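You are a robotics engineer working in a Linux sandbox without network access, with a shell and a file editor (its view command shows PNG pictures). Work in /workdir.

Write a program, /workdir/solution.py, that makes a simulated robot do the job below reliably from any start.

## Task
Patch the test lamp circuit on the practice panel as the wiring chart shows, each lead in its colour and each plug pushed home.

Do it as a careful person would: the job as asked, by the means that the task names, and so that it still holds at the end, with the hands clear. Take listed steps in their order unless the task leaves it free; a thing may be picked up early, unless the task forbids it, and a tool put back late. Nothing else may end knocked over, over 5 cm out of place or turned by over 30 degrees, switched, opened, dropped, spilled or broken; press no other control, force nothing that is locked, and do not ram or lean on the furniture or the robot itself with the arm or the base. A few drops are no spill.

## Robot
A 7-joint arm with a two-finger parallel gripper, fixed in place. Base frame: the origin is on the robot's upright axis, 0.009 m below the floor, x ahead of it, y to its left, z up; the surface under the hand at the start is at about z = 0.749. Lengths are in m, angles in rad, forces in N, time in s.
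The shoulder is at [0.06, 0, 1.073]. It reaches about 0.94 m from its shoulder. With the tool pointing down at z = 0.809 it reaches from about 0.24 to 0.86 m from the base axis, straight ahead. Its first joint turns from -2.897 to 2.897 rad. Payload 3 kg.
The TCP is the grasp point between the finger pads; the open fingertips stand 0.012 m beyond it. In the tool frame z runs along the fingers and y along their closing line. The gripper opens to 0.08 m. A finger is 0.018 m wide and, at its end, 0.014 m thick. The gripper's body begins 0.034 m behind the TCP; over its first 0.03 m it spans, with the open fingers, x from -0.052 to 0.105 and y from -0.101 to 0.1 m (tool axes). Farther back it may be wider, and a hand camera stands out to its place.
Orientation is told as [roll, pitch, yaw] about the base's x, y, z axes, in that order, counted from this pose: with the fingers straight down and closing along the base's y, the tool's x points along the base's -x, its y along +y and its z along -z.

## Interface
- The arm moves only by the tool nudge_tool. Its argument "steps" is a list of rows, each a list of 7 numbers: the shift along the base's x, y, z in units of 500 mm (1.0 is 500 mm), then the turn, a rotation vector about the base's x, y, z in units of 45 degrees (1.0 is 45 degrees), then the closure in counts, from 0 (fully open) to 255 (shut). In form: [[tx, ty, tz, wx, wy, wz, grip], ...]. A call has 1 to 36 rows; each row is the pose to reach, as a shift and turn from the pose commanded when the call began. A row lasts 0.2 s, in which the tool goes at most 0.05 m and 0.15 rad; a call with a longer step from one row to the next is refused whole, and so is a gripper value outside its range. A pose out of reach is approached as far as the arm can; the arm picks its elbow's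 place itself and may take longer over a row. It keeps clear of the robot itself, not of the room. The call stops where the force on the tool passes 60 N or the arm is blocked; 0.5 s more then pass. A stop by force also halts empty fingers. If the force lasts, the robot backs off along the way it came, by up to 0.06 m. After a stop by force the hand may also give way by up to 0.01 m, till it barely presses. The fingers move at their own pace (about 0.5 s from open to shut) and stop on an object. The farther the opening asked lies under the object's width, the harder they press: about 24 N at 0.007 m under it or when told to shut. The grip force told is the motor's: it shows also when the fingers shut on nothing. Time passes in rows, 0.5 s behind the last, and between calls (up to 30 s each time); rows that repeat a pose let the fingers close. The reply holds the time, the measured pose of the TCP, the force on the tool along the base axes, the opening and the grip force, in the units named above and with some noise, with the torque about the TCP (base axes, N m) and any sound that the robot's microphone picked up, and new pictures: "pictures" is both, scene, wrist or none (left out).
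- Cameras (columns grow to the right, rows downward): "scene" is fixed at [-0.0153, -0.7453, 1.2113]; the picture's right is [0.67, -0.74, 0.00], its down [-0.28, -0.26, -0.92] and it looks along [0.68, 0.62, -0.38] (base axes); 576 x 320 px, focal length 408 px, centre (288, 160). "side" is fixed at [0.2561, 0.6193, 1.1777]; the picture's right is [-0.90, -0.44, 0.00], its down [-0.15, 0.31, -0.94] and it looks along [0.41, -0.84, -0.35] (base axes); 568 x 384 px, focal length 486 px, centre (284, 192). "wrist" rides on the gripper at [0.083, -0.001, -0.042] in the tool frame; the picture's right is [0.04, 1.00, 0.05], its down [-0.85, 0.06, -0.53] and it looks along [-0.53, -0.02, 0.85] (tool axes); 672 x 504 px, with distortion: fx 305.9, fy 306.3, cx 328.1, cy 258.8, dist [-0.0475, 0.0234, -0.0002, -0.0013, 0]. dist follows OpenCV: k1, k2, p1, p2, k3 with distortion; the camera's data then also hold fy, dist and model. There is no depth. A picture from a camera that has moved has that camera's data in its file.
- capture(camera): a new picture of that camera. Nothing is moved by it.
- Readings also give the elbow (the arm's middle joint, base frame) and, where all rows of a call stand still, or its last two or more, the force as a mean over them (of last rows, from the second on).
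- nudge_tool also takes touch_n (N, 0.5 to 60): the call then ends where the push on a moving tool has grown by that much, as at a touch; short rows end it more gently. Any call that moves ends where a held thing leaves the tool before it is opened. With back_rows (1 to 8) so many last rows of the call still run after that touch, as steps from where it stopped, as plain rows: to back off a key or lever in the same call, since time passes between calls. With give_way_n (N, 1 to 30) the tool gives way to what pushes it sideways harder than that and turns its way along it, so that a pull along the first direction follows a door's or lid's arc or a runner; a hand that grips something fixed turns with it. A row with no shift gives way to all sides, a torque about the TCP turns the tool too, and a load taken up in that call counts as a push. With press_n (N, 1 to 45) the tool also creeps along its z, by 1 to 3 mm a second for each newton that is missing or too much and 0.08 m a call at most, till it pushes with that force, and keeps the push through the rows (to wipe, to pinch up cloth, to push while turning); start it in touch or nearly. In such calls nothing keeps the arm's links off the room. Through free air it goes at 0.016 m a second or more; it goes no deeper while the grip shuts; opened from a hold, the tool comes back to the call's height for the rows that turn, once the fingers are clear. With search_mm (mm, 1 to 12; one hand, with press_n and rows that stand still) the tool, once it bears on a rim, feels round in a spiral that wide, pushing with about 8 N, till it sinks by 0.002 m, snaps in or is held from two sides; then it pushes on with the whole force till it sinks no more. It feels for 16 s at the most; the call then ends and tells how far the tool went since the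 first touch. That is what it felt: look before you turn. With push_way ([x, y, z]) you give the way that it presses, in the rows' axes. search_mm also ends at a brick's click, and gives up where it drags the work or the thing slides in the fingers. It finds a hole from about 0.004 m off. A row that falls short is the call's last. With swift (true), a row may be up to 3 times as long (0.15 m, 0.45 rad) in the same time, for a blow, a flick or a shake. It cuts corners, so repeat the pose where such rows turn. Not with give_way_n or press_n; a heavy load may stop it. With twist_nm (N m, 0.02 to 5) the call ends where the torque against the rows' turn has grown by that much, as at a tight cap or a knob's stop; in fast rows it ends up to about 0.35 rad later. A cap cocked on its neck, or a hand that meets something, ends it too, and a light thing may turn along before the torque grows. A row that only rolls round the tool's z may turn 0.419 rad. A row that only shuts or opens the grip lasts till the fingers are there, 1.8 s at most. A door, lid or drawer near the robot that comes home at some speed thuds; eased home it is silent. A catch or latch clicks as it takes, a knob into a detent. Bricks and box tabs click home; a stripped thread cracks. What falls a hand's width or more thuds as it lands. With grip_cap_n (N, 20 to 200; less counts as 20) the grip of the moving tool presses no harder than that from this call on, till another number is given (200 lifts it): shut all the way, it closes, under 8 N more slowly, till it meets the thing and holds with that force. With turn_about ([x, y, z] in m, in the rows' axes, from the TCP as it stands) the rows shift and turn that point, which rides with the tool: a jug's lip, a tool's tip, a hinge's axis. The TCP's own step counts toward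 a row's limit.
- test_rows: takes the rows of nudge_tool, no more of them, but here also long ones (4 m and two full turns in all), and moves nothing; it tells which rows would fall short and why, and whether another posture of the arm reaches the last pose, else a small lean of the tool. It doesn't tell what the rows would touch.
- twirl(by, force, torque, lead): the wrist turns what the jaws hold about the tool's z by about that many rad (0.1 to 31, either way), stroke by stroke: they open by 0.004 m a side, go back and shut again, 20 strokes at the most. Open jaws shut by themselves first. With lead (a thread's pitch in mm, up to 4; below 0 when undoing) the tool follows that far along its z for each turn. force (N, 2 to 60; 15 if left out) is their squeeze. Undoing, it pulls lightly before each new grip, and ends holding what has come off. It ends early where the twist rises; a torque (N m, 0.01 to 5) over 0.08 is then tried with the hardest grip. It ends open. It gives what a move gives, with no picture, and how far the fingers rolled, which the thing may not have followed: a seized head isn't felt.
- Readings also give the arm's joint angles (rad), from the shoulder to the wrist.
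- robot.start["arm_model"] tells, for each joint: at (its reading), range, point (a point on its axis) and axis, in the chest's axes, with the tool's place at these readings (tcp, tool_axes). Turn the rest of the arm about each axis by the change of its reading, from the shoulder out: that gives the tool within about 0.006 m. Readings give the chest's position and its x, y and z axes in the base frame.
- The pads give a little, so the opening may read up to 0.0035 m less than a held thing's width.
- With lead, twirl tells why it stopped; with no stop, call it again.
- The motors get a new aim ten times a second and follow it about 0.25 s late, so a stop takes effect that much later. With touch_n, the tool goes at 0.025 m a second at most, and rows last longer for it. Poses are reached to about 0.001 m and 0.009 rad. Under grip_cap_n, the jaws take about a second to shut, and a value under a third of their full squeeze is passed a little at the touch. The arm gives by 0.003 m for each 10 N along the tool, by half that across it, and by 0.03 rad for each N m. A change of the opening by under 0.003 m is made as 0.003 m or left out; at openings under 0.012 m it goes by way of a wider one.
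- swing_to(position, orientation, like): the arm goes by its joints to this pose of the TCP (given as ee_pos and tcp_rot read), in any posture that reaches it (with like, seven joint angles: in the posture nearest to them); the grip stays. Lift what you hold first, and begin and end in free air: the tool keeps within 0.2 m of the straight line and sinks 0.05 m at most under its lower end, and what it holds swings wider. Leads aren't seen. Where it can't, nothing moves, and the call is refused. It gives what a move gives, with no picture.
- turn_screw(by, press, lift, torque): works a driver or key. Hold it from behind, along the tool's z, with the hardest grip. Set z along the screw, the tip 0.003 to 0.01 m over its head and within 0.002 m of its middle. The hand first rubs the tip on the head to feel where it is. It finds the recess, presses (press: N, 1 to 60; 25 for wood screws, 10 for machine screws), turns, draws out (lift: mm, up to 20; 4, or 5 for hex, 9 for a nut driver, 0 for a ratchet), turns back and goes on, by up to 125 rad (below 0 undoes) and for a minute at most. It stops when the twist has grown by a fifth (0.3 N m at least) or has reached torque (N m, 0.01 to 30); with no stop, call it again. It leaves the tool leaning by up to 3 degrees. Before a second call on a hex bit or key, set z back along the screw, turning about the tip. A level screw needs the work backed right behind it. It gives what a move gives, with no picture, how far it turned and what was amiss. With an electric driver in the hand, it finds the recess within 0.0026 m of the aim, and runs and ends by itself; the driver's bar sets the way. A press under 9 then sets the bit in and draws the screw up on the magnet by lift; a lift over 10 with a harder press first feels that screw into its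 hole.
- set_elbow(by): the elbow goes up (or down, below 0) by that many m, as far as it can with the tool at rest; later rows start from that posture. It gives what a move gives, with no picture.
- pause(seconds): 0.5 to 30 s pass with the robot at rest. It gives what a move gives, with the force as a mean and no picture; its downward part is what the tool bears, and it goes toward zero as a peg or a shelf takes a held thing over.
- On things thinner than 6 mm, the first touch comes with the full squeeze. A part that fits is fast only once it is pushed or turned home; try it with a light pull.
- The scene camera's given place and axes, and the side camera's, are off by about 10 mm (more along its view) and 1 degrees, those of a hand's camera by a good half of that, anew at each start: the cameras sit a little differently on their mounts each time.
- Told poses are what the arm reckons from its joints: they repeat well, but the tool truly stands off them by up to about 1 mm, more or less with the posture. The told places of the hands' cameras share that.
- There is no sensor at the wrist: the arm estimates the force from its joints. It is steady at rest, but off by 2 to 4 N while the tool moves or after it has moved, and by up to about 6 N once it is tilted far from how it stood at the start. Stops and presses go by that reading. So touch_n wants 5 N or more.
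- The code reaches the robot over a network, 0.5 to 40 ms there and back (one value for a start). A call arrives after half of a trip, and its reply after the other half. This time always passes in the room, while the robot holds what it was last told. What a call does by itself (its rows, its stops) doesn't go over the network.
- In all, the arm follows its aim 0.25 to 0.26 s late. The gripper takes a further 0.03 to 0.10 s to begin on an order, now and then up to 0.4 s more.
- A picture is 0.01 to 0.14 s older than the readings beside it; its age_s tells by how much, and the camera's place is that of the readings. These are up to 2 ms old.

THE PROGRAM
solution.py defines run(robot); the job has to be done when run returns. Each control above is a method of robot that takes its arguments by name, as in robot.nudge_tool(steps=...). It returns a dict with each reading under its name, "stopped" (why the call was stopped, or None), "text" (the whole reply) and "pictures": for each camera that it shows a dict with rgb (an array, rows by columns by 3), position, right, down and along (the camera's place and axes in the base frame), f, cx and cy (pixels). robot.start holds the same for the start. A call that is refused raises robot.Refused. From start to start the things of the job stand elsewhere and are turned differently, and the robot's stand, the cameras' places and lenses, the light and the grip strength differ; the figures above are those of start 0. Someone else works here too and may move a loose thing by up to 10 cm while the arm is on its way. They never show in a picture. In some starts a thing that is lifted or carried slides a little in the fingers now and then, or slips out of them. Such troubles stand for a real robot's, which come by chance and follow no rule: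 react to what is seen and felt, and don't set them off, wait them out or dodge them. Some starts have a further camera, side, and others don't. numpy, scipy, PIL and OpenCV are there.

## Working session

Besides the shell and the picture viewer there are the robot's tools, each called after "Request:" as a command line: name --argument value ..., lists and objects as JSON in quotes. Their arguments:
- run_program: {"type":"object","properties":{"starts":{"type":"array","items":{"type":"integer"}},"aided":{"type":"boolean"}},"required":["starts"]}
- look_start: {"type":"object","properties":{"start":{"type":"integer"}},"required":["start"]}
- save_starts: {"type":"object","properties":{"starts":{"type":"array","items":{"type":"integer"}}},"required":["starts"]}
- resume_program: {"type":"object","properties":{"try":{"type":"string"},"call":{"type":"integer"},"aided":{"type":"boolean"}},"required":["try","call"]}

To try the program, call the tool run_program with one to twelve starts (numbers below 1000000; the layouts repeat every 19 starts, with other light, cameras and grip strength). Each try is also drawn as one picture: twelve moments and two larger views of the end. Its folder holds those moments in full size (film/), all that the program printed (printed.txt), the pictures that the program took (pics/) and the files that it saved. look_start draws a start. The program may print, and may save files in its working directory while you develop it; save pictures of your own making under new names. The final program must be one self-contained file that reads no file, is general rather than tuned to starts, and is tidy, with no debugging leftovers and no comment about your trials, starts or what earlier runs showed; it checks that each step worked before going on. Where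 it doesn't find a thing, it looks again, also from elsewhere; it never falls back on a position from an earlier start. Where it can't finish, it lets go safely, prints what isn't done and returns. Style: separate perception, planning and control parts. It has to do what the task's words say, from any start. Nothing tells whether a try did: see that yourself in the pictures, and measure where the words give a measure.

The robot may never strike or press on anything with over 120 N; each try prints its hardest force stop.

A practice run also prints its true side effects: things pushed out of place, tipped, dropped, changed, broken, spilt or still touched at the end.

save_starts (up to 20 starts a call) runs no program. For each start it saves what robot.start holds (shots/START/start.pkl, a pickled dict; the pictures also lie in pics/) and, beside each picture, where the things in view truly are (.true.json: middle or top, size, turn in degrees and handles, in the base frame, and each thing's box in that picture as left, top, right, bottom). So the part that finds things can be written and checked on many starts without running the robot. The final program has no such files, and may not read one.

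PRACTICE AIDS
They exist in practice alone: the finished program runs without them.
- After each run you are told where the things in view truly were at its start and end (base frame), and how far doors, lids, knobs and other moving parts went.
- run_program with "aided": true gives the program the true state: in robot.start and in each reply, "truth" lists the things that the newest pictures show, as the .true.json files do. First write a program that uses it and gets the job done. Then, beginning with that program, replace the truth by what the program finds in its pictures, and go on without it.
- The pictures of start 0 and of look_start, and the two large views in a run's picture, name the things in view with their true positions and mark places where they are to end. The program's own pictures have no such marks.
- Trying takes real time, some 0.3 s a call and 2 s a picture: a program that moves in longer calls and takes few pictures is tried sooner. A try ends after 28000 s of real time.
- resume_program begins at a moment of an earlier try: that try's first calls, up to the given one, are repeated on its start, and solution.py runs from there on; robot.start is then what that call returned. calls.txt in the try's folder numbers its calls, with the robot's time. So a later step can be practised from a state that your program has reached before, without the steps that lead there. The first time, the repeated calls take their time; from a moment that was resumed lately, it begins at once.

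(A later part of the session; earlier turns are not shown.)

View /workdir/v/a.png

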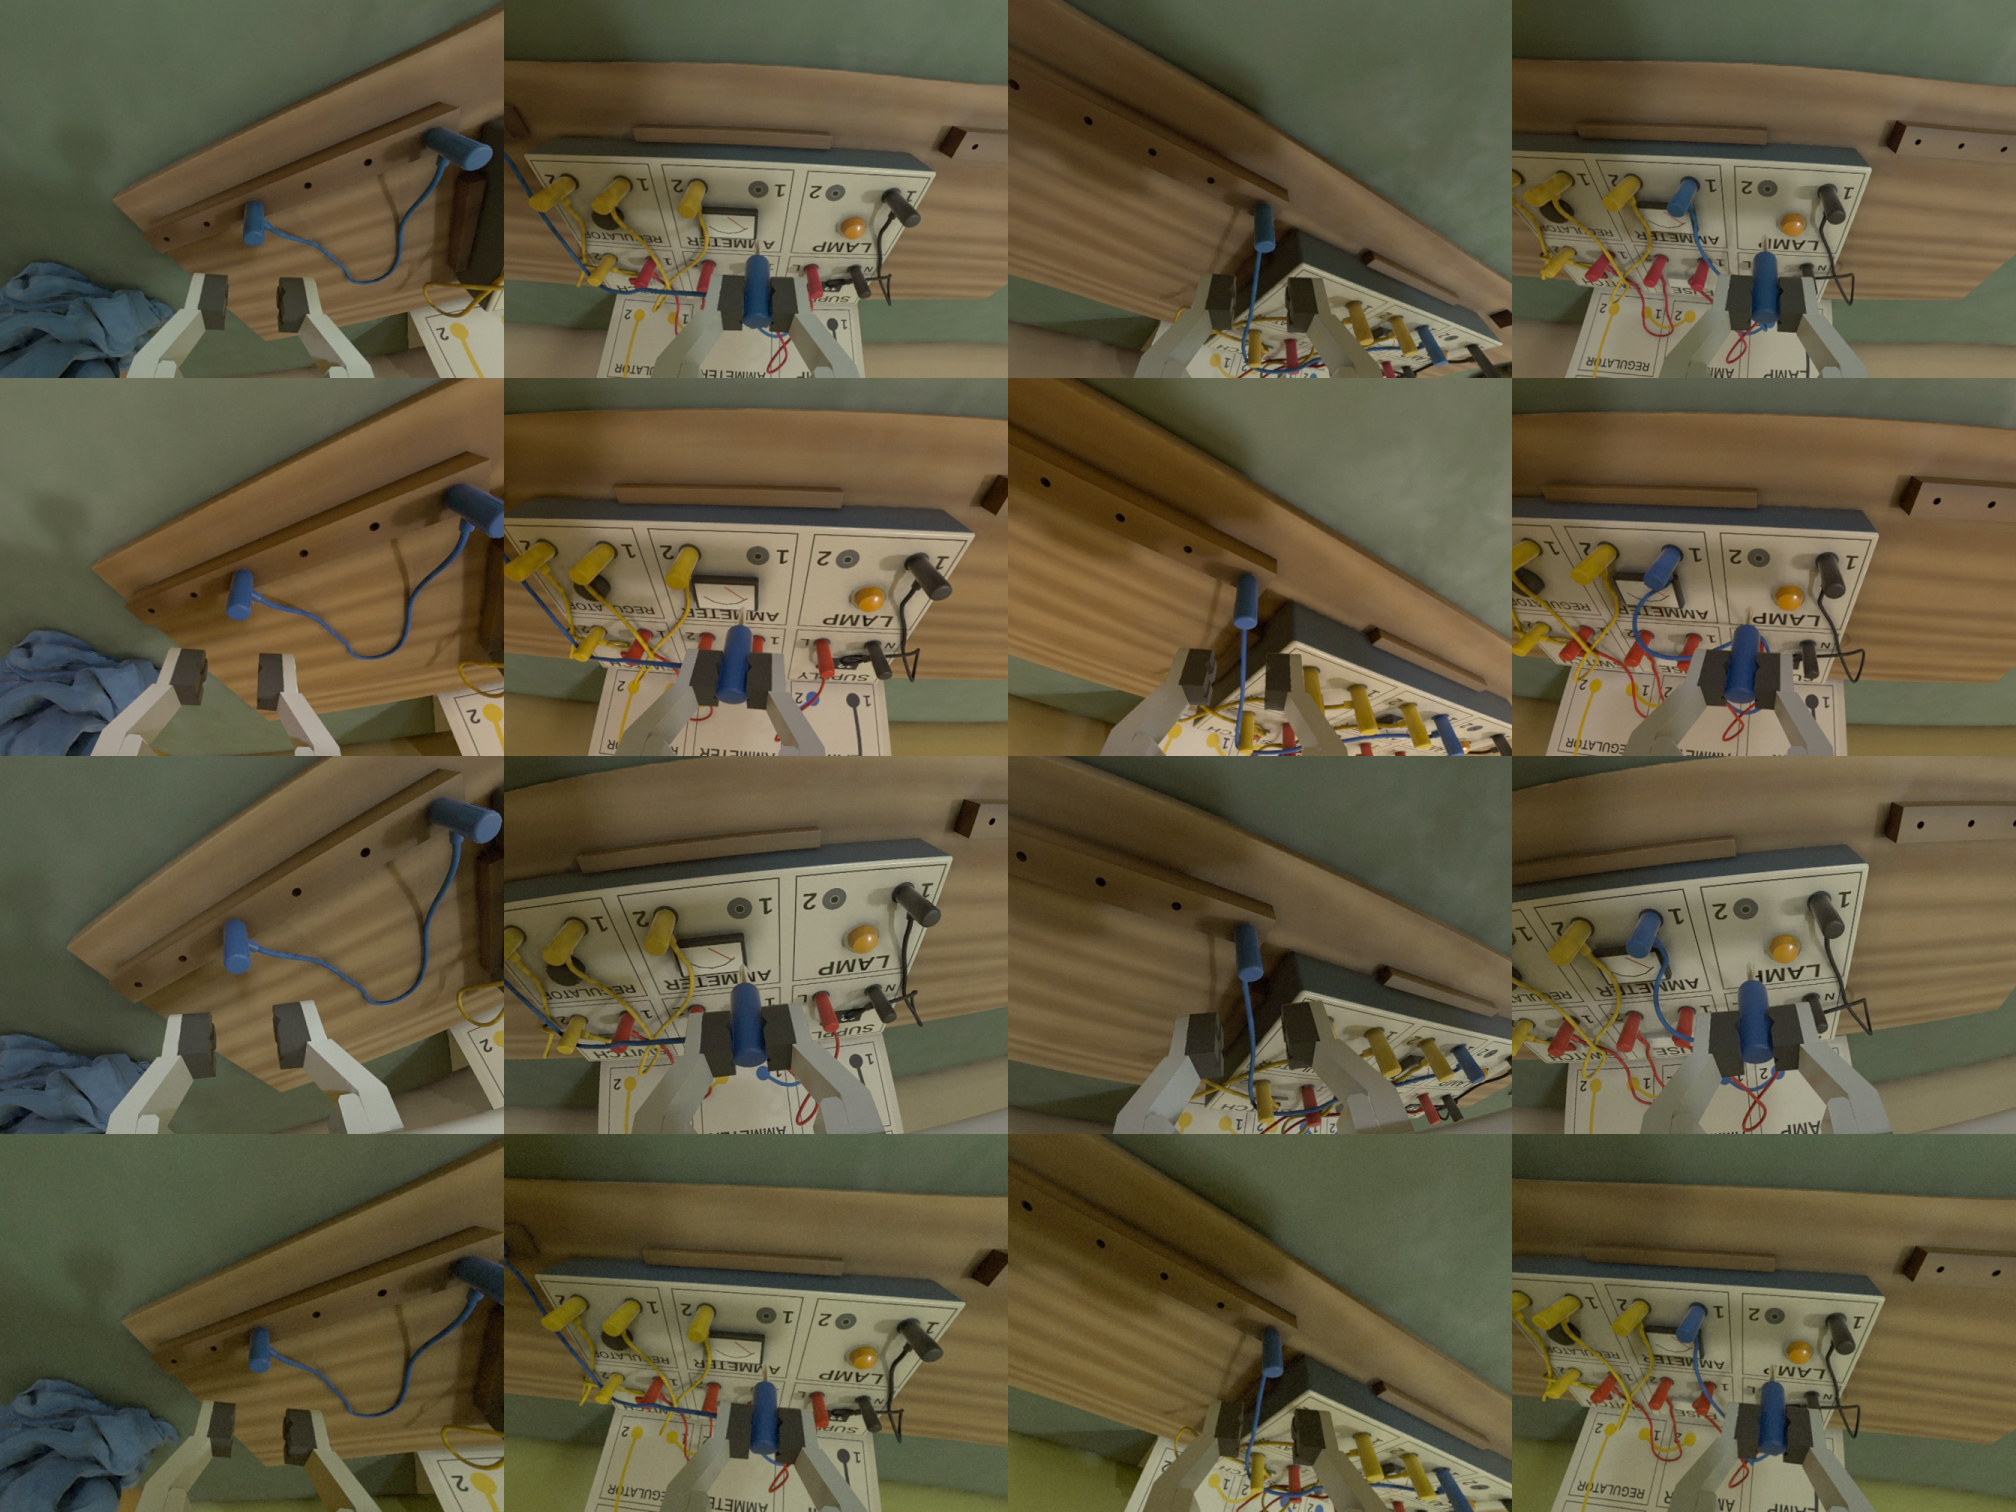

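```bash
cd /workdir && cat parts/p0_head.py parts/p1_panel.py
```

```text
"""Patch the test lamp circuit on the practice panel as the wiring chart shows.

Perception finds the panel, the chart's links and the plugs in the hand camera's pictures.
Planning gives each link a lead and finds ways that keep the cords slack and off free sockets.
Control carries the plugs over one at a time, pushes them home and checks each step.
"""
import itertools
from dataclasses import dataclass

import cv2
import numpy as np
from scipy.optimize import least_squares, linear_sum_assignment
from scipy.spatial import cKDTree
from scipy.spatial.transform import Rotation

# Shapes of the kit in metres, at nominal size; its true size and place are measured.
# Panel frame: origin amid the sockets on the top face, x toward the chart, y left, z up.
SOCKETS = np.array([[x, y, 0.0] for x in (-0.049, 0.049)
                    for y in (0.134, 0.086, 0.024, -0.024, -0.086, -0.134)])
SOCKET_NAMES = ("LAMP 1", "LAMP 2", "AMMETER 1", "AMMETER 2", "REGULATOR 1", "REGULATOR 2",
                "SUPPLY N", "SUPPLY L", "FUSE 1", "FUSE 2", "SWITCH 1", "SWITCH 2")
RACK_HOLES = np.array([[[-0.088, side * (0.208 + 0.04 * k), -0.023] for k in range(6)]
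                       for side in (1, -1)])
RING_RADIUS = 0.008
HOLE_RADIUS = 0.0024
PLUG_RADIUS = 0.0065
PLUG_LENGTH = 0.032
PIN_LENGTH = 0.016
CORD_LENGTH = 0.335
CHART_LEAN = 0.5
CHART_SEARCH_CENTRE = np.array([0.22, 0.0, 0.05])
PANEL_SEARCH_CENTRE = np.array([0.6, 0.0, 0.8])

# How the hand works, in metres and newtons.
SHOULDER = np.array([0.06, 0.0])
FINGER_REACH = 0.012
GRIP_BELOW_TOP = 0.0045
APPROACH_OPENING = 0.023
CARRY_HEIGHT = 0.09
SLACK_SPAN = 0.8 * CORD_LENGTH
TAUT_SPAN = 0.88 * CORD_LENGTH
HOME_TOLERANCE = 0.002
ARM_GIVE = 0.0005
ARM_DRIFT = 0.28

UP = np.array([0.0, 0.0, 1.0])


class Trouble(Exception):
    """A step did not work out."""


def unit(vector):
    return np.asarray(vector) / np.maximum(np.linalg.norm(vector, axis=-1, keepdims=True), 1e-12)


def turn(yaw, pitch=0.0):
    return Rotation.from_euler("xyz", [0.0, pitch, yaw])


# --------------------------------------------------------------------------------------------
# Perception
# --------------------------------------------------------------------------------------------

class View:
    """A picture with its camera model; mount is a shift and turn that correct the told pose."""

    def __init__(self, picture, mount=(0.0,) * 6):
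        told = np.array([picture["right"], picture["down"], picture["along"]]).T
        told = Rotation.from_matrix(told).as_matrix()
        self.origin = np.array(picture["position"]) + told @ mount[:3]
        self.axes = told @ Rotation.from_rotvec(mount[3:]).as_matrix()
        self.focal = np.array([picture["f"], picture.get("fy", picture["f"])])
        self.centre = np.array([picture["cx"], picture["cy"]])
        self.dist = np.array(picture.get("dist", np.zeros(5)), float)
        self.rgb = picture["rgb"]

    def project(self, points):
        local = (np.asarray(points) - self.origin) @ self.axes
        depth = np.maximum(local[..., 2], 1e-3)
        x, y = local[..., 0] / depth, local[..., 1] / depth
        r2 = np.minimum(x * x + y * y, 3.0)
        k1, k2, p1, p2, k3 = self.dist
        gain = 1 + r2 * (k1 + r2 * (k2 + r2 * k3))
        bent = np.stack([x * gain + 2 * p1 * x * y + p2 * (r2 + 2 * x * x),
                         y * gain + 2 * p2 * x * y + p1 * (r2 + 2 * y * y)], -1)
        return bent * self.focal + self.centre

    def pixels(self, uv):
        """Colours at picture places; NaN outside the picture."""
        grid = np.asarray(uv, np.float32).reshape(-1, np.shape(uv)[-2], 2).clip(-9, 9999)
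        colours = cv2.remap(self.rgb.astype(np.float32), grid[..., 0], grid[..., 1],
                            cv2.INTER_LINEAR, borderValue=(np.nan,) * 3)
        return colours.reshape(np.shape(uv)[:-1] + (3,))

    def colours(self, points):
        return self.pixels(self.project(points))


@dataclass
class Frame:
    """Place, turn and size of a part of the kit."""
    origin: np.ndarray
    yaw: float
    scale: float = 1.0

    def world(self, local):
        return self.origin + self.scale * np.asarray(local) @ turn(self.yaw).as_matrix().T

    def local(self, world):
        return (np.asarray(world) - self.origin) @ turn(self.yaw).as_matrix() / self.scale


def level_circle(count):
    angles = np.linspace(0, 2 * np.pi, count, endpoint=False)
    return np.stack([np.cos(angles), np.sin(angles), np.zeros(count)], -1)


def dark_spots(view, origin, axes, reach, pitch=0.0015, most=70):
    """Socket-sized dark spots on a plane, as complex numbers along the plane's two axes."""
    a, b = np.meshgrid(*(np.arange(-r, r, pitch) for r in reach), indexing="ij")
    flat = view.colours(origin + np.stack([a, b], -1) @ axes).min(-1)
    shade = cv2.GaussianBlur(np.log(np.nan_to_num(flat) + 20), (0, 0), 1.0)

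    def around(radius):
        shifts = np.round(level_circle(12)[:, :2] * radius / pitch).astype(int)
        return np.sort([np.roll(shade, shift, (0, 1)) for shift in shifts], axis=0)

    contrast = around(1.5 * RING_RADIUS)[3] - around(0.55 * RING_RADIUS)[-2]
    contrast = cv2.GaussianBlur(np.where(np.isnan(flat), 0, contrast.clip(0)), (0, 0), 2.0)
    peaks = (contrast == cv2.dilate(contrast, np.ones((11, 11)))) & (contrast > 0.04)
    return (a + 1j * b)[peaks][np.argsort(-contrast[peaks])[:most]]


def match_layout(spots, sizes, tolerance, within=np.inf):
    """Lay the socket pattern over the spots; gives each socket's spot, NaN where there is none."""
    layout = SOCKETS[:, 0] + 1j * SOCKETS[:, 1]
    best, best_score = np.full(len(layout), np.nan, complex), 0.0
    if len(spots) < 4:
        return best
    tree = cKDTree(np.c_[spots.real, spots.imag])
    for i, j in itertools.combinations(range(len(layout)), 2):
        factor = (spots[None] - spots[:, None]) / (layout[j] - layout[i])
        fits = (abs(factor) > sizes[0]) & (abs(factor) < sizes[1]) & (factor.real > 0)
        if abs(layout[j] - layout[i]) < 0.15 or not fits.any():
            continue
        laid = spots[np.nonzero(fits)[0], None] + factor[fits][:, None] * (layout - layout[i])
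        miss, nearest = tree.query(np.stack([laid.real, laid.imag], -1))
        score = (1 - (miss / tolerance) ** 2).clip(0).sum(1) * (abs(laid.mean(1)) < within)
        k = score.argmax()
        if score[k] > best_score:
            best, best_score = np.where(miss[k] < tolerance, spots[nearest[k]], np.nan), score[k]
    return best


def find_panel(view, centre=PANEL_SEARCH_CENTRE, within=np.inf, least=10):
    """Rough frame of the panel from one picture, or None."""
    spots = dark_spots(view, centre, np.eye(3)[:2], (0.4, 0.75))
    found = match_layout(spots, (0.8, 1.2), 0.006, within)
    seen = ~np.isnan(found)
    if seen.sum() < least:
        return None
    factor, shift = np.polyfit(SOCKETS[seen, 0] + 1j * SOCKETS[seen, 1], found[seen], 1)
    on_plane = centre + [shift.real, shift.imag, 0.0]
    return Frame(view.origin + (on_plane - view.origin) / abs(factor), np.angle(factor))


def fit_disc(view, guess, size):
    """Middle of the dark level disc of this radius near the guess, or None if it is not plain."""
    spokes, centre, radius = level_circle(48), np.array(guess), size
    for span in (min(0.9 * size, 0.005), 0.002, 0.0015):
        radii = size + np.linspace(-span, span, 41)
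        shade = view.colours(centre + spokes[:, None] * radii[:, None]).mean(-1)
        if np.isnan(shade).any():
            return None
        rise = cv2.GaussianBlur(np.gradient(shade, axis=1), (0, 1), 0.008 / span)
        edge = (centre + spokes * radii[rise.argmax(1), None])[:, :2]
        fit = least_squares(lambda x: np.linalg.norm(edge - x[:2], axis=1) - x[2],
                            [*centre[:2], radius], loss="cauchy", f_scale=0.0003)
        centre[:2], radius = fit.x[:2], fit.x[2]
    round_enough = np.mean(abs(fit.fun) < 0.0005) > 0.8
    return centre if round_enough and abs(radius - size) < 0.0008 else None


def calibrate(pictures, near):
    """Fit the hand camera's mount and the panel's frame to the rings in several pictures."""
    sightings = []
    for picture in pictures:
        view = View(picture)
        rough = find_panel(view, near, within=0.045, least=6)
        if rough is None:
            continue
        rings = [fit_disc(view, guess, RING_RADIUS) for guess in rough.world(SOCKETS)]
        seen = [k for k, ring in enumerate(rings) if ring is not None]
        if len(seen) >= 6:
            sightings.append((picture, seen, view.project([rings[k] for k in seen]), rough))
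    if len(sightings) < 4:
        return None

    def misfit(x):
        sockets = Frame(x[6:9], x[9], x[10]).world(SOCKETS)
        errors = [(View(picture, x[:6]).project(sockets[seen]) - uv).ravel()
                  for picture, seen, uv, _ in sightings]
        return np.concatenate(errors + [x[:3] / 0.02, x[3:6] / 0.04])

    rough = sightings[0][3]
    fit = least_squares(misfit, np.r_[np.zeros(6), rough.origin, rough.yaw, 1.0],
                        loss="soft_l1", f_scale=0.5, x_scale="jac")
    if np.median(abs(fit.fun)) > 0.5:
        return None
    return fit.x[:6], Frame(fit.x[6:9], fit.x[9], fit.x[10])


def paper_white(view, centres, axes):
    """Colour of the white face round each of the given spots."""
    around = view.colours(centres[:, None] + 2.0 * RING_RADIUS * level_circle(24)[:, :2] @ axes)
    return np.percentile(np.nan_to_num(around), 75, axis=1)


def colour_name(balanced):
    """Name of a colour that is given as a share of white."""
    hue, saturation, value = cv2.cvtColor(np.float32([[balanced]]), cv2.COLOR_RGB2HSV)[0, 0]
    if saturation * value < 0.1 or saturation < 0.35:
        return "black" if value < 0.6 else "white"
    hues = {"red": 0, "yellow": 48, "green": 130, "blue": 220}
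    return min(hues, key=lambda name: abs((hue - hues[name] + 180) % 360 - 180))


def line_cover(view, a, b, normal, ink, white):
    """How fully the best arc from a to b lies on ink of the given colour."""
    t = np.linspace(0, 1, 40)[:, None]
    bulges = np.linspace(-0.5, 0.5, 81)[:, None, None]
    arcs = view.colours(a + t * (b - a) + 4 * t * (1 - t) * bulges * np.cross(normal, b - a))
    inked = np.linalg.norm(arcs - ink, axis=-1) < 0.55 * np.linalg.norm(white - ink)
    return inked.mean(1).max()


def read_chart(view, panel):
    """The chart's links as (colour, socket, socket), or None if they are not all plain."""
    axes = turn(panel.yaw).apply([[np.sin(CHART_LEAN), 0, np.cos(CHART_LEAN)], [0, 1, 0]])
    origin = panel.world(CHART_SEARCH_CENTRE)
    found = match_layout(dark_spots(view, origin, axes, (0.2, 0.35)), (0.65, 1.5), 0.016)
    if np.isnan(found).any():
        return None
    dots = origin + np.c_[found.real, found.imag] @ axes
    inks = view.colours(dots[:, None] + 0.003 * level_circle(8)[:, :2] @ axes).mean(1)
    whites = paper_white(view, dots, axes)
    names = [colour_name(shade) for shade in inks / whites]
    covers = [(line_cover(view, dots[i], dots[j], np.cross(*axes), inks[i], whites[i]), i, j)
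              for i, j in itertools.combinations(range(len(dots)), 2) if names[i] == names[j]]
    links, free = [], set(range(len(dots)))
    for cover, i, j in sorted(covers, reverse=True):
        if cover > 0.85 and {i, j} <= free:
            links.append((names[i], i, j))
            free -= {i, j}
    return None if free else links
```

```bash
cd /workdir && cat parts/p2_plug.py parts/p3_plan.py
```

```text
# Stretches of a barrel's outline, which runs round the foot, up, round the top and down.
ABOVE_FOOT = np.r_[18:52]
CLEAR_OF_PADS = np.r_[0:17, 30:40, 53:56]


@dataclass
class Barrel:
    """A plug's round body: the middle of the end with the pin, and the way to the other end."""
    foot: np.ndarray
    axis: np.ndarray
    scale: float

    def along(self, share):
        return self.foot + np.multiply.outer(share, self.axis) * PLUG_LENGTH * self.scale

    @property
    def tip(self):
        return self.along(-PIN_LENGTH / PLUG_LENGTH)

    @property
    def grip_point(self):
        return self.along(1.0) - self.axis * GRIP_BELOW_TOP

    def relative_to(self, position, attitude):
        back = attitude.inv()
        return Barrel(back.apply(self.foot - position), back.apply(self.axis), self.scale)

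    def carried_to(self, position, attitude):
        return Barrel(position + attitude.apply(self.foot), attitude.apply(self.axis), self.scale)

    def moved(self, change):
        """The barrel shifted by change[:3] and turned about its middle by change[3:]."""
        axis = Rotation.from_rotvec(change[3:]).apply(self.axis)
        foot = self.along(0.5) + change[:3] - axis * PLUG_LENGTH * self.scale / 2
        return Barrel(foot, axis, self.scale)

    def outline(self, view):
        """Picture places round the barrel's silhouette, and their outward normals."""
        radius, sight = PLUG_RADIUS * self.scale, view.origin - self.foot
        height = sight @ self.axis
        facing = unit(sight - height * self.axis)
        sideways = np.cross(self.axis, facing)
        graze = np.arccos(min(radius / max(sight @ facing, 1e-9), 0.95))
        steps = (np.arange(14) + 0.5) / 14

        def end(start, face_seen):
            return start + (2 * np.pi * np.sign(start) * face_seen - 2 * start) * steps

        angles = np.r_[end(-graze, height < 0), graze + 0 * steps,
                       end(graze, height > PLUG_LENGTH * self.scale), -graze + 0 * steps]
        shares = np.r_[0.025 + 0 * steps, steps, 0.991 + 0 * steps, 1 - steps]
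        rounded = np.repeat([0.89, 1.0, 0.955, 1.0], len(steps))[:, None]
        rim = np.outer(np.cos(angles), facing) + np.outer(np.sin(angles), sideways)
        uv = view.project(self.along(shares) + radius * rounded * rim)
        normals = unit(np.roll(uv, -1, 0) - np.roll(uv, 1, 0))[:, ::-1] * [1, -1]
        return uv, normals * np.sign(np.sum(normals * (uv - uv.mean(0))))

    def paint(self, view):
        """The colour that the picture shows where the barrel is."""
        return np.median(np.nan_to_num(view.colours(self.along(np.linspace(0.1, 0.9, 25)))), axis=0)


def tint(colours, white):
    """Colours as chromaticity and a little brightness, so that shading counts for little."""
    balanced = colours / white + 0.04
    total = balanced.sum(-1, keepdims=True)
    return np.concatenate([balanced / total, 0.12 * np.log(total)], -1)


def likeness(colours, paint, white):
    """1 where a colour is the given paint, falling to 0 as it differs."""
    gap = np.linalg.norm(tint(colours, white) - tint(paint, white), axis=-1)
    return np.nan_to_num(1 / (1 + (gap / 0.17) ** 3))


def find_edges(view, barrel, white, span):
    """Near each place of the outline, the sharpest edge at which the barrel's paint ends."""
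    uv, normals = barrel.outline(view)
    per_metre = view.focal[0] / np.linalg.norm(barrel.along(0.5) - view.origin)
    margin = int(2 * (2 + 0.0008 * per_metre))
    half = int(2 * (1.5 + span * per_metre))
    offsets = np.arange(-half - margin, half + margin + 1) / 2
    across = view.pixels(uv[:, None] + normals[:, None] * offsets[:, None])
    shown = ~np.isnan(across).any((1, 2))
    across = cv2.GaussianBlur(np.nan_to_num(across), (0, 3), 1.4, sigmaY=0.7)
    like = likeness(across, barrel.paint(view), white)
    fall = like[:, :-2 * margin] - like[:, 2 * margin:]
    sharp = np.linalg.norm(np.gradient((across / white + 0.02) ** 0.7, axis=1), axis=-1)
    score = sharp[:, margin:-margin] * fall.clip(0, 0.25)
    offsets, score = offsets[margin + 1:-margin - 1], np.where(
        score[:, 1:-1] > np.maximum(score[:, :-2], score[:, 2:]).clip(0.001), score[:, 1:-1], 0)
    found = offsets[(np.sqrt(score) * np.exp(-(2 * offsets / half) ** 2)).argmax(1), None]
    return uv + normals * found, normals, shown & score.any(1)


def fit_barrel(views, guess, white, play, reach=0.005, part=slice(None)):
    """Fit a barrel to its edges; play holds the likely changes of pose, one to a row.

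    Gives the barrel and the share of its outline that lies on an edge.
    """
    amounts = np.zeros(len(play))
    for span in (reach, reach * 0.6, 0.002, 0.001):
        barrel = guess.moved(amounts @ play)
        edges = [[item[part] for item in find_edges(view, barrel, white, span)] for view in views]

        def misfit(x):
            tried = guess.moved(x @ play)
            return np.concatenate([np.sum((tried.outline(view)[0][part] - uv) * normals, 1) * clear
                                   for view, (uv, normals, clear) in zip(views, edges)])

        def softened(x, knee=600 * span):
            errors = misfit(x)
            return np.r_[np.sign(errors) * knee * np.sqrt(np.log1p((errors / knee) ** 2)), x]

        amounts = least_squares(softened, amounts, max_nfev=15).x
    on_edge = np.concatenate([clear for *_, clear in edges]) & (abs(misfit(amounts)) < 1.5)
    return guess.moved(amounts @ play), on_edge.mean()


def fit_upright(view, guess, white):
    """The plug that stands upright near the guess, or None."""
    barrel, share = fit_barrel([view], guess, white, np.eye(6)[:2] * 0.005, part=ABOVE_FOOT)
    return barrel if share > 0.5 else None


def fit_leaning(views, upright, white):
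    """The plug that has its pin in the same hole as the upright one but may lean, or None."""
    lever = (PLUG_LENGTH + PIN_LENGTH) * upright.scale / 2
    leans = 0.12 * np.array([[lever, 0, 0, 0, 1, 0], [0, -lever, 0, 1, 0, 0]])
    play = np.vstack([leans, np.eye(6)[:3] * 0.0005])
    fits = [fit_barrel(views, upright.moved(lean), white, play, reach=0.003)
            for lean in (np.zeros(6), *leans, *-leans)]
    barrel, share = max(fits, key=lambda fit: fit[1])
    return barrel if share > 0.6 else None


def fit_held(view, guess, attitude, white):
    """The plug between the pads, where it can only slide and pivot; None if it is not plain."""
    ahead, across, back = attitude.as_matrix().T
    pivot = np.cross(across, guess.along(0.5) - guess.grip_point)
    play = np.array([[*ahead * 0.0004, 0, 0, 0], [*across * 0.0004, 0, 0, 0],
                     [*back * 0.0008, 0, 0, 0], [*pivot * 0.02, *across * 0.02]])
    barrel, share = fit_barrel([view], guess, white, play, part=CLEAR_OF_PADS)
    return barrel if share > 0.55 else None


def gap_under(view, seated, white):
    """How far a plug stands above the given seated one, or None if it is not plain."""
    play = np.eye(6)[:3] * [[0.0002], [0.0002], [0.005]]
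    fits = [fit_barrel([view], seated.moved(rise), white, play, 0.003, ABOVE_FOOT)
            for rise in (np.zeros(6), play[2])]
    barrel, share = max(fits, key=lambda fit: fit[1])
    return barrel.foot[2] - seated.foot[2] if share > 0.6 else None


# --------------------------------------------------------------------------------------------
# Planning
# --------------------------------------------------------------------------------------------

@dataclass(eq=False)
class Plug:
    """One end of a lead: the hole its pin was last in, and the socket it is meant for."""
    colour: str
    place: np.ndarray
    socket: int = None
    home: bool = False


def assign_leads(links, leads, panel):
    """Give each link a near lead of its colour; gives (lead, sockets) in working order.

    The cords leave the plugs toward the chart, so links that touch the far row come first.
    """
    distance = np.array([[np.linalg.norm(panel.local([plug.place for plug in lead]).mean(0)
                                         - SOCKETS[sockets].mean(0)) + 9 * (lead[0].colour != colour)
                          for lead in leads] for colour, *sockets in links])
    pairs = [pair for pair in zip(*linear_sum_assignment(distance ** 2)) if distance[pair] < 9]
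    pairs.sort(key=lambda pair: (-SOCKETS[list(links[pair[0]][1:]), 0].max(), distance[pair]))
    return [(leads[lead], links[link][1:]) for link, lead in pairs]


def order_ends(lead, sockets, panel):
    """The two (plug, socket) moves that keep the cord slack and cross it least, or None."""
    options = []
    for plugs, goals in itertools.product((lead, lead[::-1]), (sockets, sockets[::-1])):
        mover, anchor = panel.local([plug.place for plug in plugs])
        first, second = SOCKETS[list(goals)]
        crossings = int(passes(mover, anchor, first)) + int(passes(anchor, first, second))
        span = np.linalg.norm((first - anchor)[:2])
        if span < SLACK_SPAN:
            options.append(((crossings, span), list(zip(plugs, goals))))
    return min(options, key=lambda option: option[0])[1] if options else None


def passes(start, other, goal):
    """Whether a plug carried along the panel from start to goal goes by the other place."""
    return (start[1] - other[1]) * (goal[1] - other[1]) < -0.001


def plan_stopover(lead, sockets, free_holes, panel):
    """For a lead too short to reach from where it stands: a plug, and a nearer hole for it."""
    def distance(place):
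        return np.linalg.norm(panel.local(place) - SOCKETS[list(sockets)].mean(0))

    mover, anchor = sorted(lead, key=lambda plug: distance(plug.place))
    in_reach = [hole for hole in free_holes
                if np.linalg.norm(hole - anchor.place) < SLACK_SPAN * panel.scale]
    if not in_reach:
        raise Trouble("the lead is too short to reach from the rack")
    return mover, min(in_reach, key=distance)


def over(place, panel, height=CARRY_HEIGHT):
    return np.array([place[0], place[1], panel.origin[2] + height])


def plan_carry(start, goal, mate, panel):
    """The way to above the goal; a high arc lifts the cord over the lead's other, seated end."""
    way = [over(start, panel), over(goal, panel)]
    start, goal = panel.local([start, goal])
    if mate.home and passes(start, panel.local(mate.place), goal):
        rising = start + 0.3 * (goal - start) + [0.03, 0.0, 0.0]
        beyond = goal + [0.02, 0.03 * np.sign(goal[1] - start[1]), 0.0]
        way[1:1] = [over(panel.world(rising), panel, 0.17), over(panel.world(beyond), panel, 0.19)]
    if np.linalg.norm(way - mate.place - UP * PLUG_LENGTH, axis=1).max() > TAUT_SPAN * panel.scale:
        raise Trouble("the cord would be pulled taut")
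    return way
```

```bash
cd /workdir && cat parts/p4_arm.py parts/p5_job.py
```

```text
# --------------------------------------------------------------------------------------------
# Control
# --------------------------------------------------------------------------------------------

class Arm:
    """Moves the tool through poses of the base frame and keeps the newest readings."""

    def __init__(self, robot):
        self.robot, self.reading = robot, robot.start
        self.aim, self.aim_attitude = self.position, self.attitude
        self.closure = 0.0

    @property
    def position(self):
        return np.array(self.reading["ee_pos"])

    @property
    def attitude(self):
        return Rotation.from_euler("xyz", self.reading["tcp_rot"])

    @property
    def force(self):
        return np.array(self.reading.get("mean force", self.reading["contact_force"]))

    @property
    def opening(self):
        return self.reading["gripper_width"]

    @property
    def picture(self):
        return self.reading["pictures"]["wrist"]

    def heard(self, sound):
        return any("heard" in line and sound in line for line in self.reading["text"].splitlines())

    def send(self, poses, **options):
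        """One call with a row for each pose; True if it ran to its end."""
        rows = [[*(position - self.aim) / 0.5,
                 *(attitude * self.aim_attitude.inv()).as_rotvec() / (np.pi / 4), self.closure]
                for position, attitude in poses]
        self.reading = self.robot.nudge_tool(steps=np.array(rows).tolist(), **options)
        if self.reading["stopped"] or "press_n" in options:
            self.aim, self.aim_attitude = self.position, self.attitude
        else:
            self.aim, self.aim_attitude = poses[-1]
        return not self.reading["stopped"]

    def move(self, way, attitude=None, pace=0.045, rest=1, look=False):
        """Go through the points of the way, turning evenly; pace is the travel in one row."""
        points = np.vstack([self.aim, way])
        start = self.aim_attitude
        swing = np.zeros(3) if attitude is None else (attitude * start.inv()).as_rotvec()
        travel = np.r_[0, np.cumsum(np.linalg.norm(np.diff(points, axis=0), axis=1) + 1e-6)]
        count = int(np.ceil(max(travel[-1] / pace, np.linalg.norm(swing) / 0.14)))
        strides = np.r_[0.5, np.ones(count - 1), 0.5]
        poses = [(np.array([np.interp(share * travel[-1], travel, c) for c in points.T]),
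                  Rotation.from_rotvec(share * swing) * start)
                 for share in np.r_[np.cumsum(strides) / strides.sum(), np.ones(rest + look)]]
        while len(poses) > 36:
            if not self.send(poses[:30]):
                return False
            poses = poses[30:]
        return self.send(poses, pictures="wrist" if look else "none")

    def travel(self, way, attitude=None, **options):
        """A move through free air, which nothing should stop."""
        if not self.move(way, attitude, **options):
            raise Trouble(f"the arm was stopped: {self.reading['stopped']}")

    def settle(self, position, attitude):
        """In free air: go to a pose, then take out what the joints tell is still missing."""
        for _ in range(3):
            self.travel([position], attitude, pace=0.02, rest=2)
            self.aim, self.aim_attitude = self.position, self.attitude
            if np.linalg.norm((self.position - position)[:2]) < 0.0004:
                break

    def push_down(self, seat, forces):
        """Push straight down, ever harder, till the tool is at the seat; True at a snap."""
        inward = unit(np.r_[SHOULDER - seat[:2], 0.0])
        snapped = False
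        for force in forces:
            depth = (force - max(self.force[2], 0.0)) * ARM_GIVE
            relief = self.force * [1, 1, 0] * ARM_GIVE * 0.4 * (force != forces[0])
            ran = self.move([self.aim + (inward * ARM_DRIFT - UP) * depth + relief], pace=0.003, rest=2)
            snapped = self.heard("snap")
            DEBUG('push', force, self.force, (self.position - seat) * 1e3, snapped, ran)
            if snapped or not ran or self.position[2] < seat[2] + HOME_TOLERANCE / 2:
                break
        self.move([self.position], pace=0.01)
        return snapped

    def set_opening(self, width):
        self.closure = float(np.round(255 * (1 - width / 0.08)))

    def grip(self, width):
        self.set_opening(width)
        self.send([(self.aim, self.aim_attitude)])

    def feel_for_hole(self, reach):
        self.send([(self.aim, self.aim_attitude)] * 5, press_n=10, push_way=[0, 0, -1],
                  search_mm=1000 * reach)


class Surveyor:
    """Takes the hand camera to viewpoints, and to further ones where a thing is not found."""

    def __init__(self, arm):
        self.arm = arm
        self.mount, self.panel, self.white = np.zeros(6), None, None

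    @property
    def view(self):
        return View(self.arm.picture, self.mount)

    def look(self, position, yaw=0.0, pitch=0.0):
        self.arm.travel([position], turn(self.panel.yaw + yaw, pitch), look=True)
        return self.view

    def upright(self, place):
        return Barrel(place, UP, self.panel.scale)

    def colour_of(self, barrel):
        return colour_name(barrel.paint(self.view) / self.white)

    def glimpses(self):
        """Rough frames of the panel, from the start picture and from a row of lookouts."""
        yield find_panel(self.view)
        for reach, bearing in itertools.product((0.5, 0.58), (0.0, 0.5, -0.5, 1.0, -1.0)):
            self.arm.travel([turn(bearing).apply([reach, 0.0, 1.1])], turn(bearing), look=True)
            yield find_panel(self.view)

    def survey_panel(self):
        viewpoints = (((0.0, 0.0, 0.17), 0.0, 0.4), ((0.02, 0.04, 0.13), 0.7, 0.0),
                      ((0.0, 0.0, 0.08), 0.0, 0.0), ((0.02, -0.04, 0.13), -0.7, 0.0),
                      ((-0.04, 0.0, 0.2), 0.0, -0.2))
        for rough in filter(None, self.glimpses()):
            self.panel, pictures = rough, []
            for local, yaw, pitch in viewpoints:
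                self.look(rough.world(local), yaw, pitch)
                pictures.append(self.arm.picture)
            fitted = calibrate(pictures, rough.origin)
            if fitted:
                self.mount, self.panel = fitted
                whites = paper_white(View(pictures[0], self.mount), self.panel.world(SOCKETS),
                                     np.eye(3)[:2])
                self.white = np.median(whites, axis=0)
                DEBUG('cal', self.mount, self.panel, self.white)
                return
        raise Trouble("the panel was not found")

    def survey_chart(self):
        for local, yaw, pitch in (((0.04, 0.0, 0.24), 0.0, -0.44), ((0.0, 0.0, 0.24), 0.0, -0.6),
                                  ((0.02, 0.06, 0.26), -0.2, -0.4), ((0.02, -0.06, 0.2), 0.2, -0.6)):
            links = read_chart(self.look(self.panel.world(local), yaw, pitch), self.panel)
            DEBUG('chart', links)
            if links:
                return links
        raise Trouble("the chart could not be read")

    def survey_rack(self, nominal):
        """The holes of one rack, and the leads that stand in neighbouring pairs of them."""
        holes, colours, shifts = self.panel.world(nominal), [None] * len(nominal), []
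        for offset in ((0.06, 0.0, 0.15), (0.04, 0.05, 0.12), (0.04, -0.05, 0.12)):
            view = self.look(self.panel.world(nominal.mean(0) + offset))
            for k, hole in enumerate(holes):
                barrel = fit_upright(view, self.upright(hole), self.white)
                if barrel:
                    colours[k] = self.colour_of(barrel)
                    shifts.append(barrel.foot - hole)
            DEBUG('rack', colours)
            if all(colours) and colours[::2] == colours[1::2]:
                break
        if shifts:
            holes = holes + np.median(shifts, axis=0)
        return list(holes), [tuple(Plug(colours[k] or colours[k + 1], hole) for hole in holes[k:k + 2])
                             for k in range(0, len(holes), 2) if any(colours[k:k + 2])]

    def locate(self, plug):
        """The plug as it stands or leans in its hole, or None if it is not there."""
        spot = plug.place + UP * 0.07
        self.arm.travel([over(spot, self.panel)], turn(self.panel.yaw + 0.5), rest=0)
        for yaws in ((0.5, -0.5), (-0.15, 0.85)):
            views = [self.look(spot, yaw) for yaw in yaws]
            barrel = fit_leaning(views, self.upright(plug.place), self.white)
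            DEBUG('locate', barrel, barrel and self.colour_of(barrel))
            if barrel and self.colour_of(barrel) == plug.colour:
                return barrel
        return None

    def find_hole(self, guess, radius):
        """The middle of the hole that the hand is above, or None if it does not show."""
        found = fit_disc(self.view, guess, radius * self.panel.scale)
        for yaw in (0.5, -0.5):
            if found is None:
                found = fit_disc(self.look(self.arm.aim, yaw), guess, radius * self.panel.scale)
        DEBUG('hole', None if found is None else (found - guess) * 1e3)
        return found


class Patcher:
    """Carries plugs from the racks to the sockets and pushes them home."""

    def __init__(self, robot):
        self.arm = Arm(robot)
        self.surveyor = Surveyor(self.arm)
        self.links, self.holes, self.leads = [], [], []
        self.held = None

    @property
    def panel(self):
        return self.surveyor.panel

    @property
    def plugs(self):
        return [plug for lead in self.leads for plug in lead]

    def mate(self, plug):
        return self.plugs[self.plugs.index(plug) ^ 1]

    def check_grip(self):
        if not 0.6 < self.arm.opening / (2 * PLUG_RADIUS * self.panel.scale) < 1.1:
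            self.held = None
            raise Trouble("the plug is not between the fingers")

    def pick(self, barrel):
        """Take a standing plug by its top, leaning with it, and draw it out of its hole."""
        arm, lean = self.arm, turn(-self.panel.yaw).apply(barrel.axis)
        attitude = turn(self.panel.yaw, np.arctan2(lean[0], lean[2]))
        back, pin = attitude.apply(UP), barrel.along(-0.25)
        squared = Barrel(pin + back * np.linalg.norm(barrel.foot - pin), back, barrel.scale)
        between = (barrel.grip_point + squared.grip_point) / 2
        arm.set_opening(APPROACH_OPENING + np.linalg.norm(barrel.grip_point - squared.grip_point))
        arm.settle(between + back * 0.022, attitude)
        arm.travel([between], pace=0.012)
        DEBUG('at grip', (arm.position - between) * 1e3, arm.force)
        if np.linalg.norm(arm.position - between) > 0.003:
            raise Trouble("the fingers met something on the way to the plug")
        arm.set_opening(0.0)
        arm.travel([squared.grip_point], rest=3)
        self.check_grip()
        self.held = squared.relative_to(arm.position, arm.attitude)
        self.held.foot[1] = self.held.axis[1] = 0.0
        arm.travel([arm.aim + back * 0.025], pace=0.012, rest=0)

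    def pose_for(self, foot):
        """The pose of the hand that has the held plug upright with its foot at this place."""
        attitude = turn(self.panel.yaw, -np.arctan2(self.held.axis[0], self.held.axis[2]))
        return foot - attitude.apply(self.held.foot), attitude

    def check_hold(self):
        """See in the newest picture whether the plug has slid in the fingers."""
        arm = self.arm
        self.check_grip()
        expected = self.held.carried_to(arm.position, arm.attitude)
        seen = fit_held(self.surveyor.view, expected, arm.attitude, self.surveyor.white)
        DEBUG('held', expected, seen)
        if seen and np.linalg.norm(seen.tip - expected.tip) > 0.004:
            self.held = seen.relative_to(arm.position, arm.attitude)

    def enter(self, hole):
        """Put the held plug's pin some way into the hole."""
        arm, pin = self.arm, PIN_LENGTH * self.panel.scale
        for reach in (0.003, 0.006):
            seat, attitude = self.pose_for(hole)
            arm.settle(seat + UP * (pin + 0.004), attitude)
            arm.move([seat + UP * (pin - 0.007)], pace=0.004, rest=2)
            DEBUG('enter', (arm.position - seat) * 1e3, arm.force)
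            if arm.position[2] - seat[2] > pin - 0.0023:
                arm.feel_for_hole(reach)
                DEBUG('felt', (arm.position - seat) * 1e3, arm.force)
            if arm.position[2] - seat[2] <= pin - 0.0023:
                return seat
            arm.travel([seat + UP * (pin + 0.02)], look=True)
            self.check_hold()
        raise Trouble("the pin did not find its hole")

    def let_go(self):
        self.arm.grip(APPROACH_OPENING)
        self.held = None
        self.arm.travel([self.arm.aim + UP * 0.055], pace=0.03, look=True)

    def transfer(self, plug, goal, radius):
        """Take the plug to the hole at the goal and start its pin there; gives the hand's seat."""
        barrel = self.surveyor.locate(plug)
        if barrel is None:
            raise Trouble(f"a {plug.colour} plug was not found")
        self.pick(barrel)
        way = plan_carry(plug.place, goal, self.mate(plug), self.panel)
        self.arm.travel(way, turn(self.panel.yaw), pace=0.03, look=True)
        self.check_hold()
        hole = self.surveyor.find_hole(goal, radius)
        hole = goal if hole is None else hole
        seat = self.enter(hole)
        plug.place = hole
        return seat

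    def park(self, plug, hole):
        seat = self.transfer(plug, hole, HOLE_RADIUS)
        self.arm.move([np.r_[self.arm.aim[:2], seat[2]]], pace=0.005)
        self.let_go()

    def press_top(self, plug):
        """Push the plug home with the tips of the shut fingers; True if its top ends low enough."""
        arm = self.arm
        seat = self.surveyor.upright(plug.place).along(1.0) + UP * FINGER_REACH
        arm.set_opening(0.0)
        arm.travel([over(seat, self.panel)], turn(self.panel.yaw))
        arm.settle(seat + UP * 0.012, turn(self.panel.yaw))
        arm.move([seat + UP * 0.004], pace=0.004)
        snapped = arm.push_down(seat, (18, 32, 43, 53))
        gap = arm.position[2] - seat[2]
        DEBUG('top', gap * 1e3, snapped)
        arm.travel([over(seat, self.panel)], pace=0.03)
        return snapped or abs(gap) < HOME_TOLERANCE

    def looks_home(self, plug):
        gap = gap_under(self.surveyor.view, self.surveyor.upright(plug.place), self.surveyor.white)
        DEBUG('gap', plug.socket, gap and gap * 1e3)
        return gap is not None and abs(gap) < HOME_TOLERANCE

    def plug_in(self, plug):
        seat = self.transfer(plug, self.panel.world(SOCKETS[plug.socket]), RING_RADIUS)
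        snapped = self.arm.heard("snap")
        if not snapped:
            self.arm.move([np.r_[self.arm.aim[:2], seat[2] + 0.004]], pace=0.004)
            snapped = self.arm.heard("snap") or self.arm.push_down(seat, (18, 30, 40))
        self.let_go()
        plug.home = (self.looks_home(plug) and snapped) or self.press_top(plug)

    def patch(self, lead, sockets):
        moves = order_ends(lead, sockets, self.panel)
        if moves is None:
            free = [hole for hole in self.holes
                    if all(np.linalg.norm(hole - plug.place) > 0.01 for plug in self.plugs)]
            self.park(*plan_stopover(lead, sockets, free, self.panel))
            moves = order_ends(lead, sockets, self.panel)
        for plug, plug.socket in moves:
            DEBUG('PLUG', plug.colour, plug.socket)
            self.plug_in(plug)

    def work(self):
        self.surveyor.survey_panel()
        self.links = self.surveyor.survey_chart()
        for nominal in RACK_HOLES:
            holes, leads = self.surveyor.survey_rack(nominal)
            self.holes += holes
            self.leads += leads
        for lead, sockets in assign_leads(self.links, self.leads, self.panel):
            try:
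                self.patch(lead, sockets)
            except Trouble as trouble:
                print(trouble)
                self.let_go()
        self.arm.set_opening(0.08)
        for y in (0.09, 0.0, -0.09):
            self.surveyor.look(self.panel.world([-0.03, y, 0.11]))
            for plug in self.plugs:
                if plug.socket is not None and abs(SOCKETS[plug.socket, 1] - y) < 0.05:
                    self.looks_home(plug)
        self.surveyor.look(self.panel.world([.02, 0, .17]), 0, .3)
        print([plug.socket for plug in self.plugs if not plug.home])


def run(robot):
    Patcher(robot).work()
```

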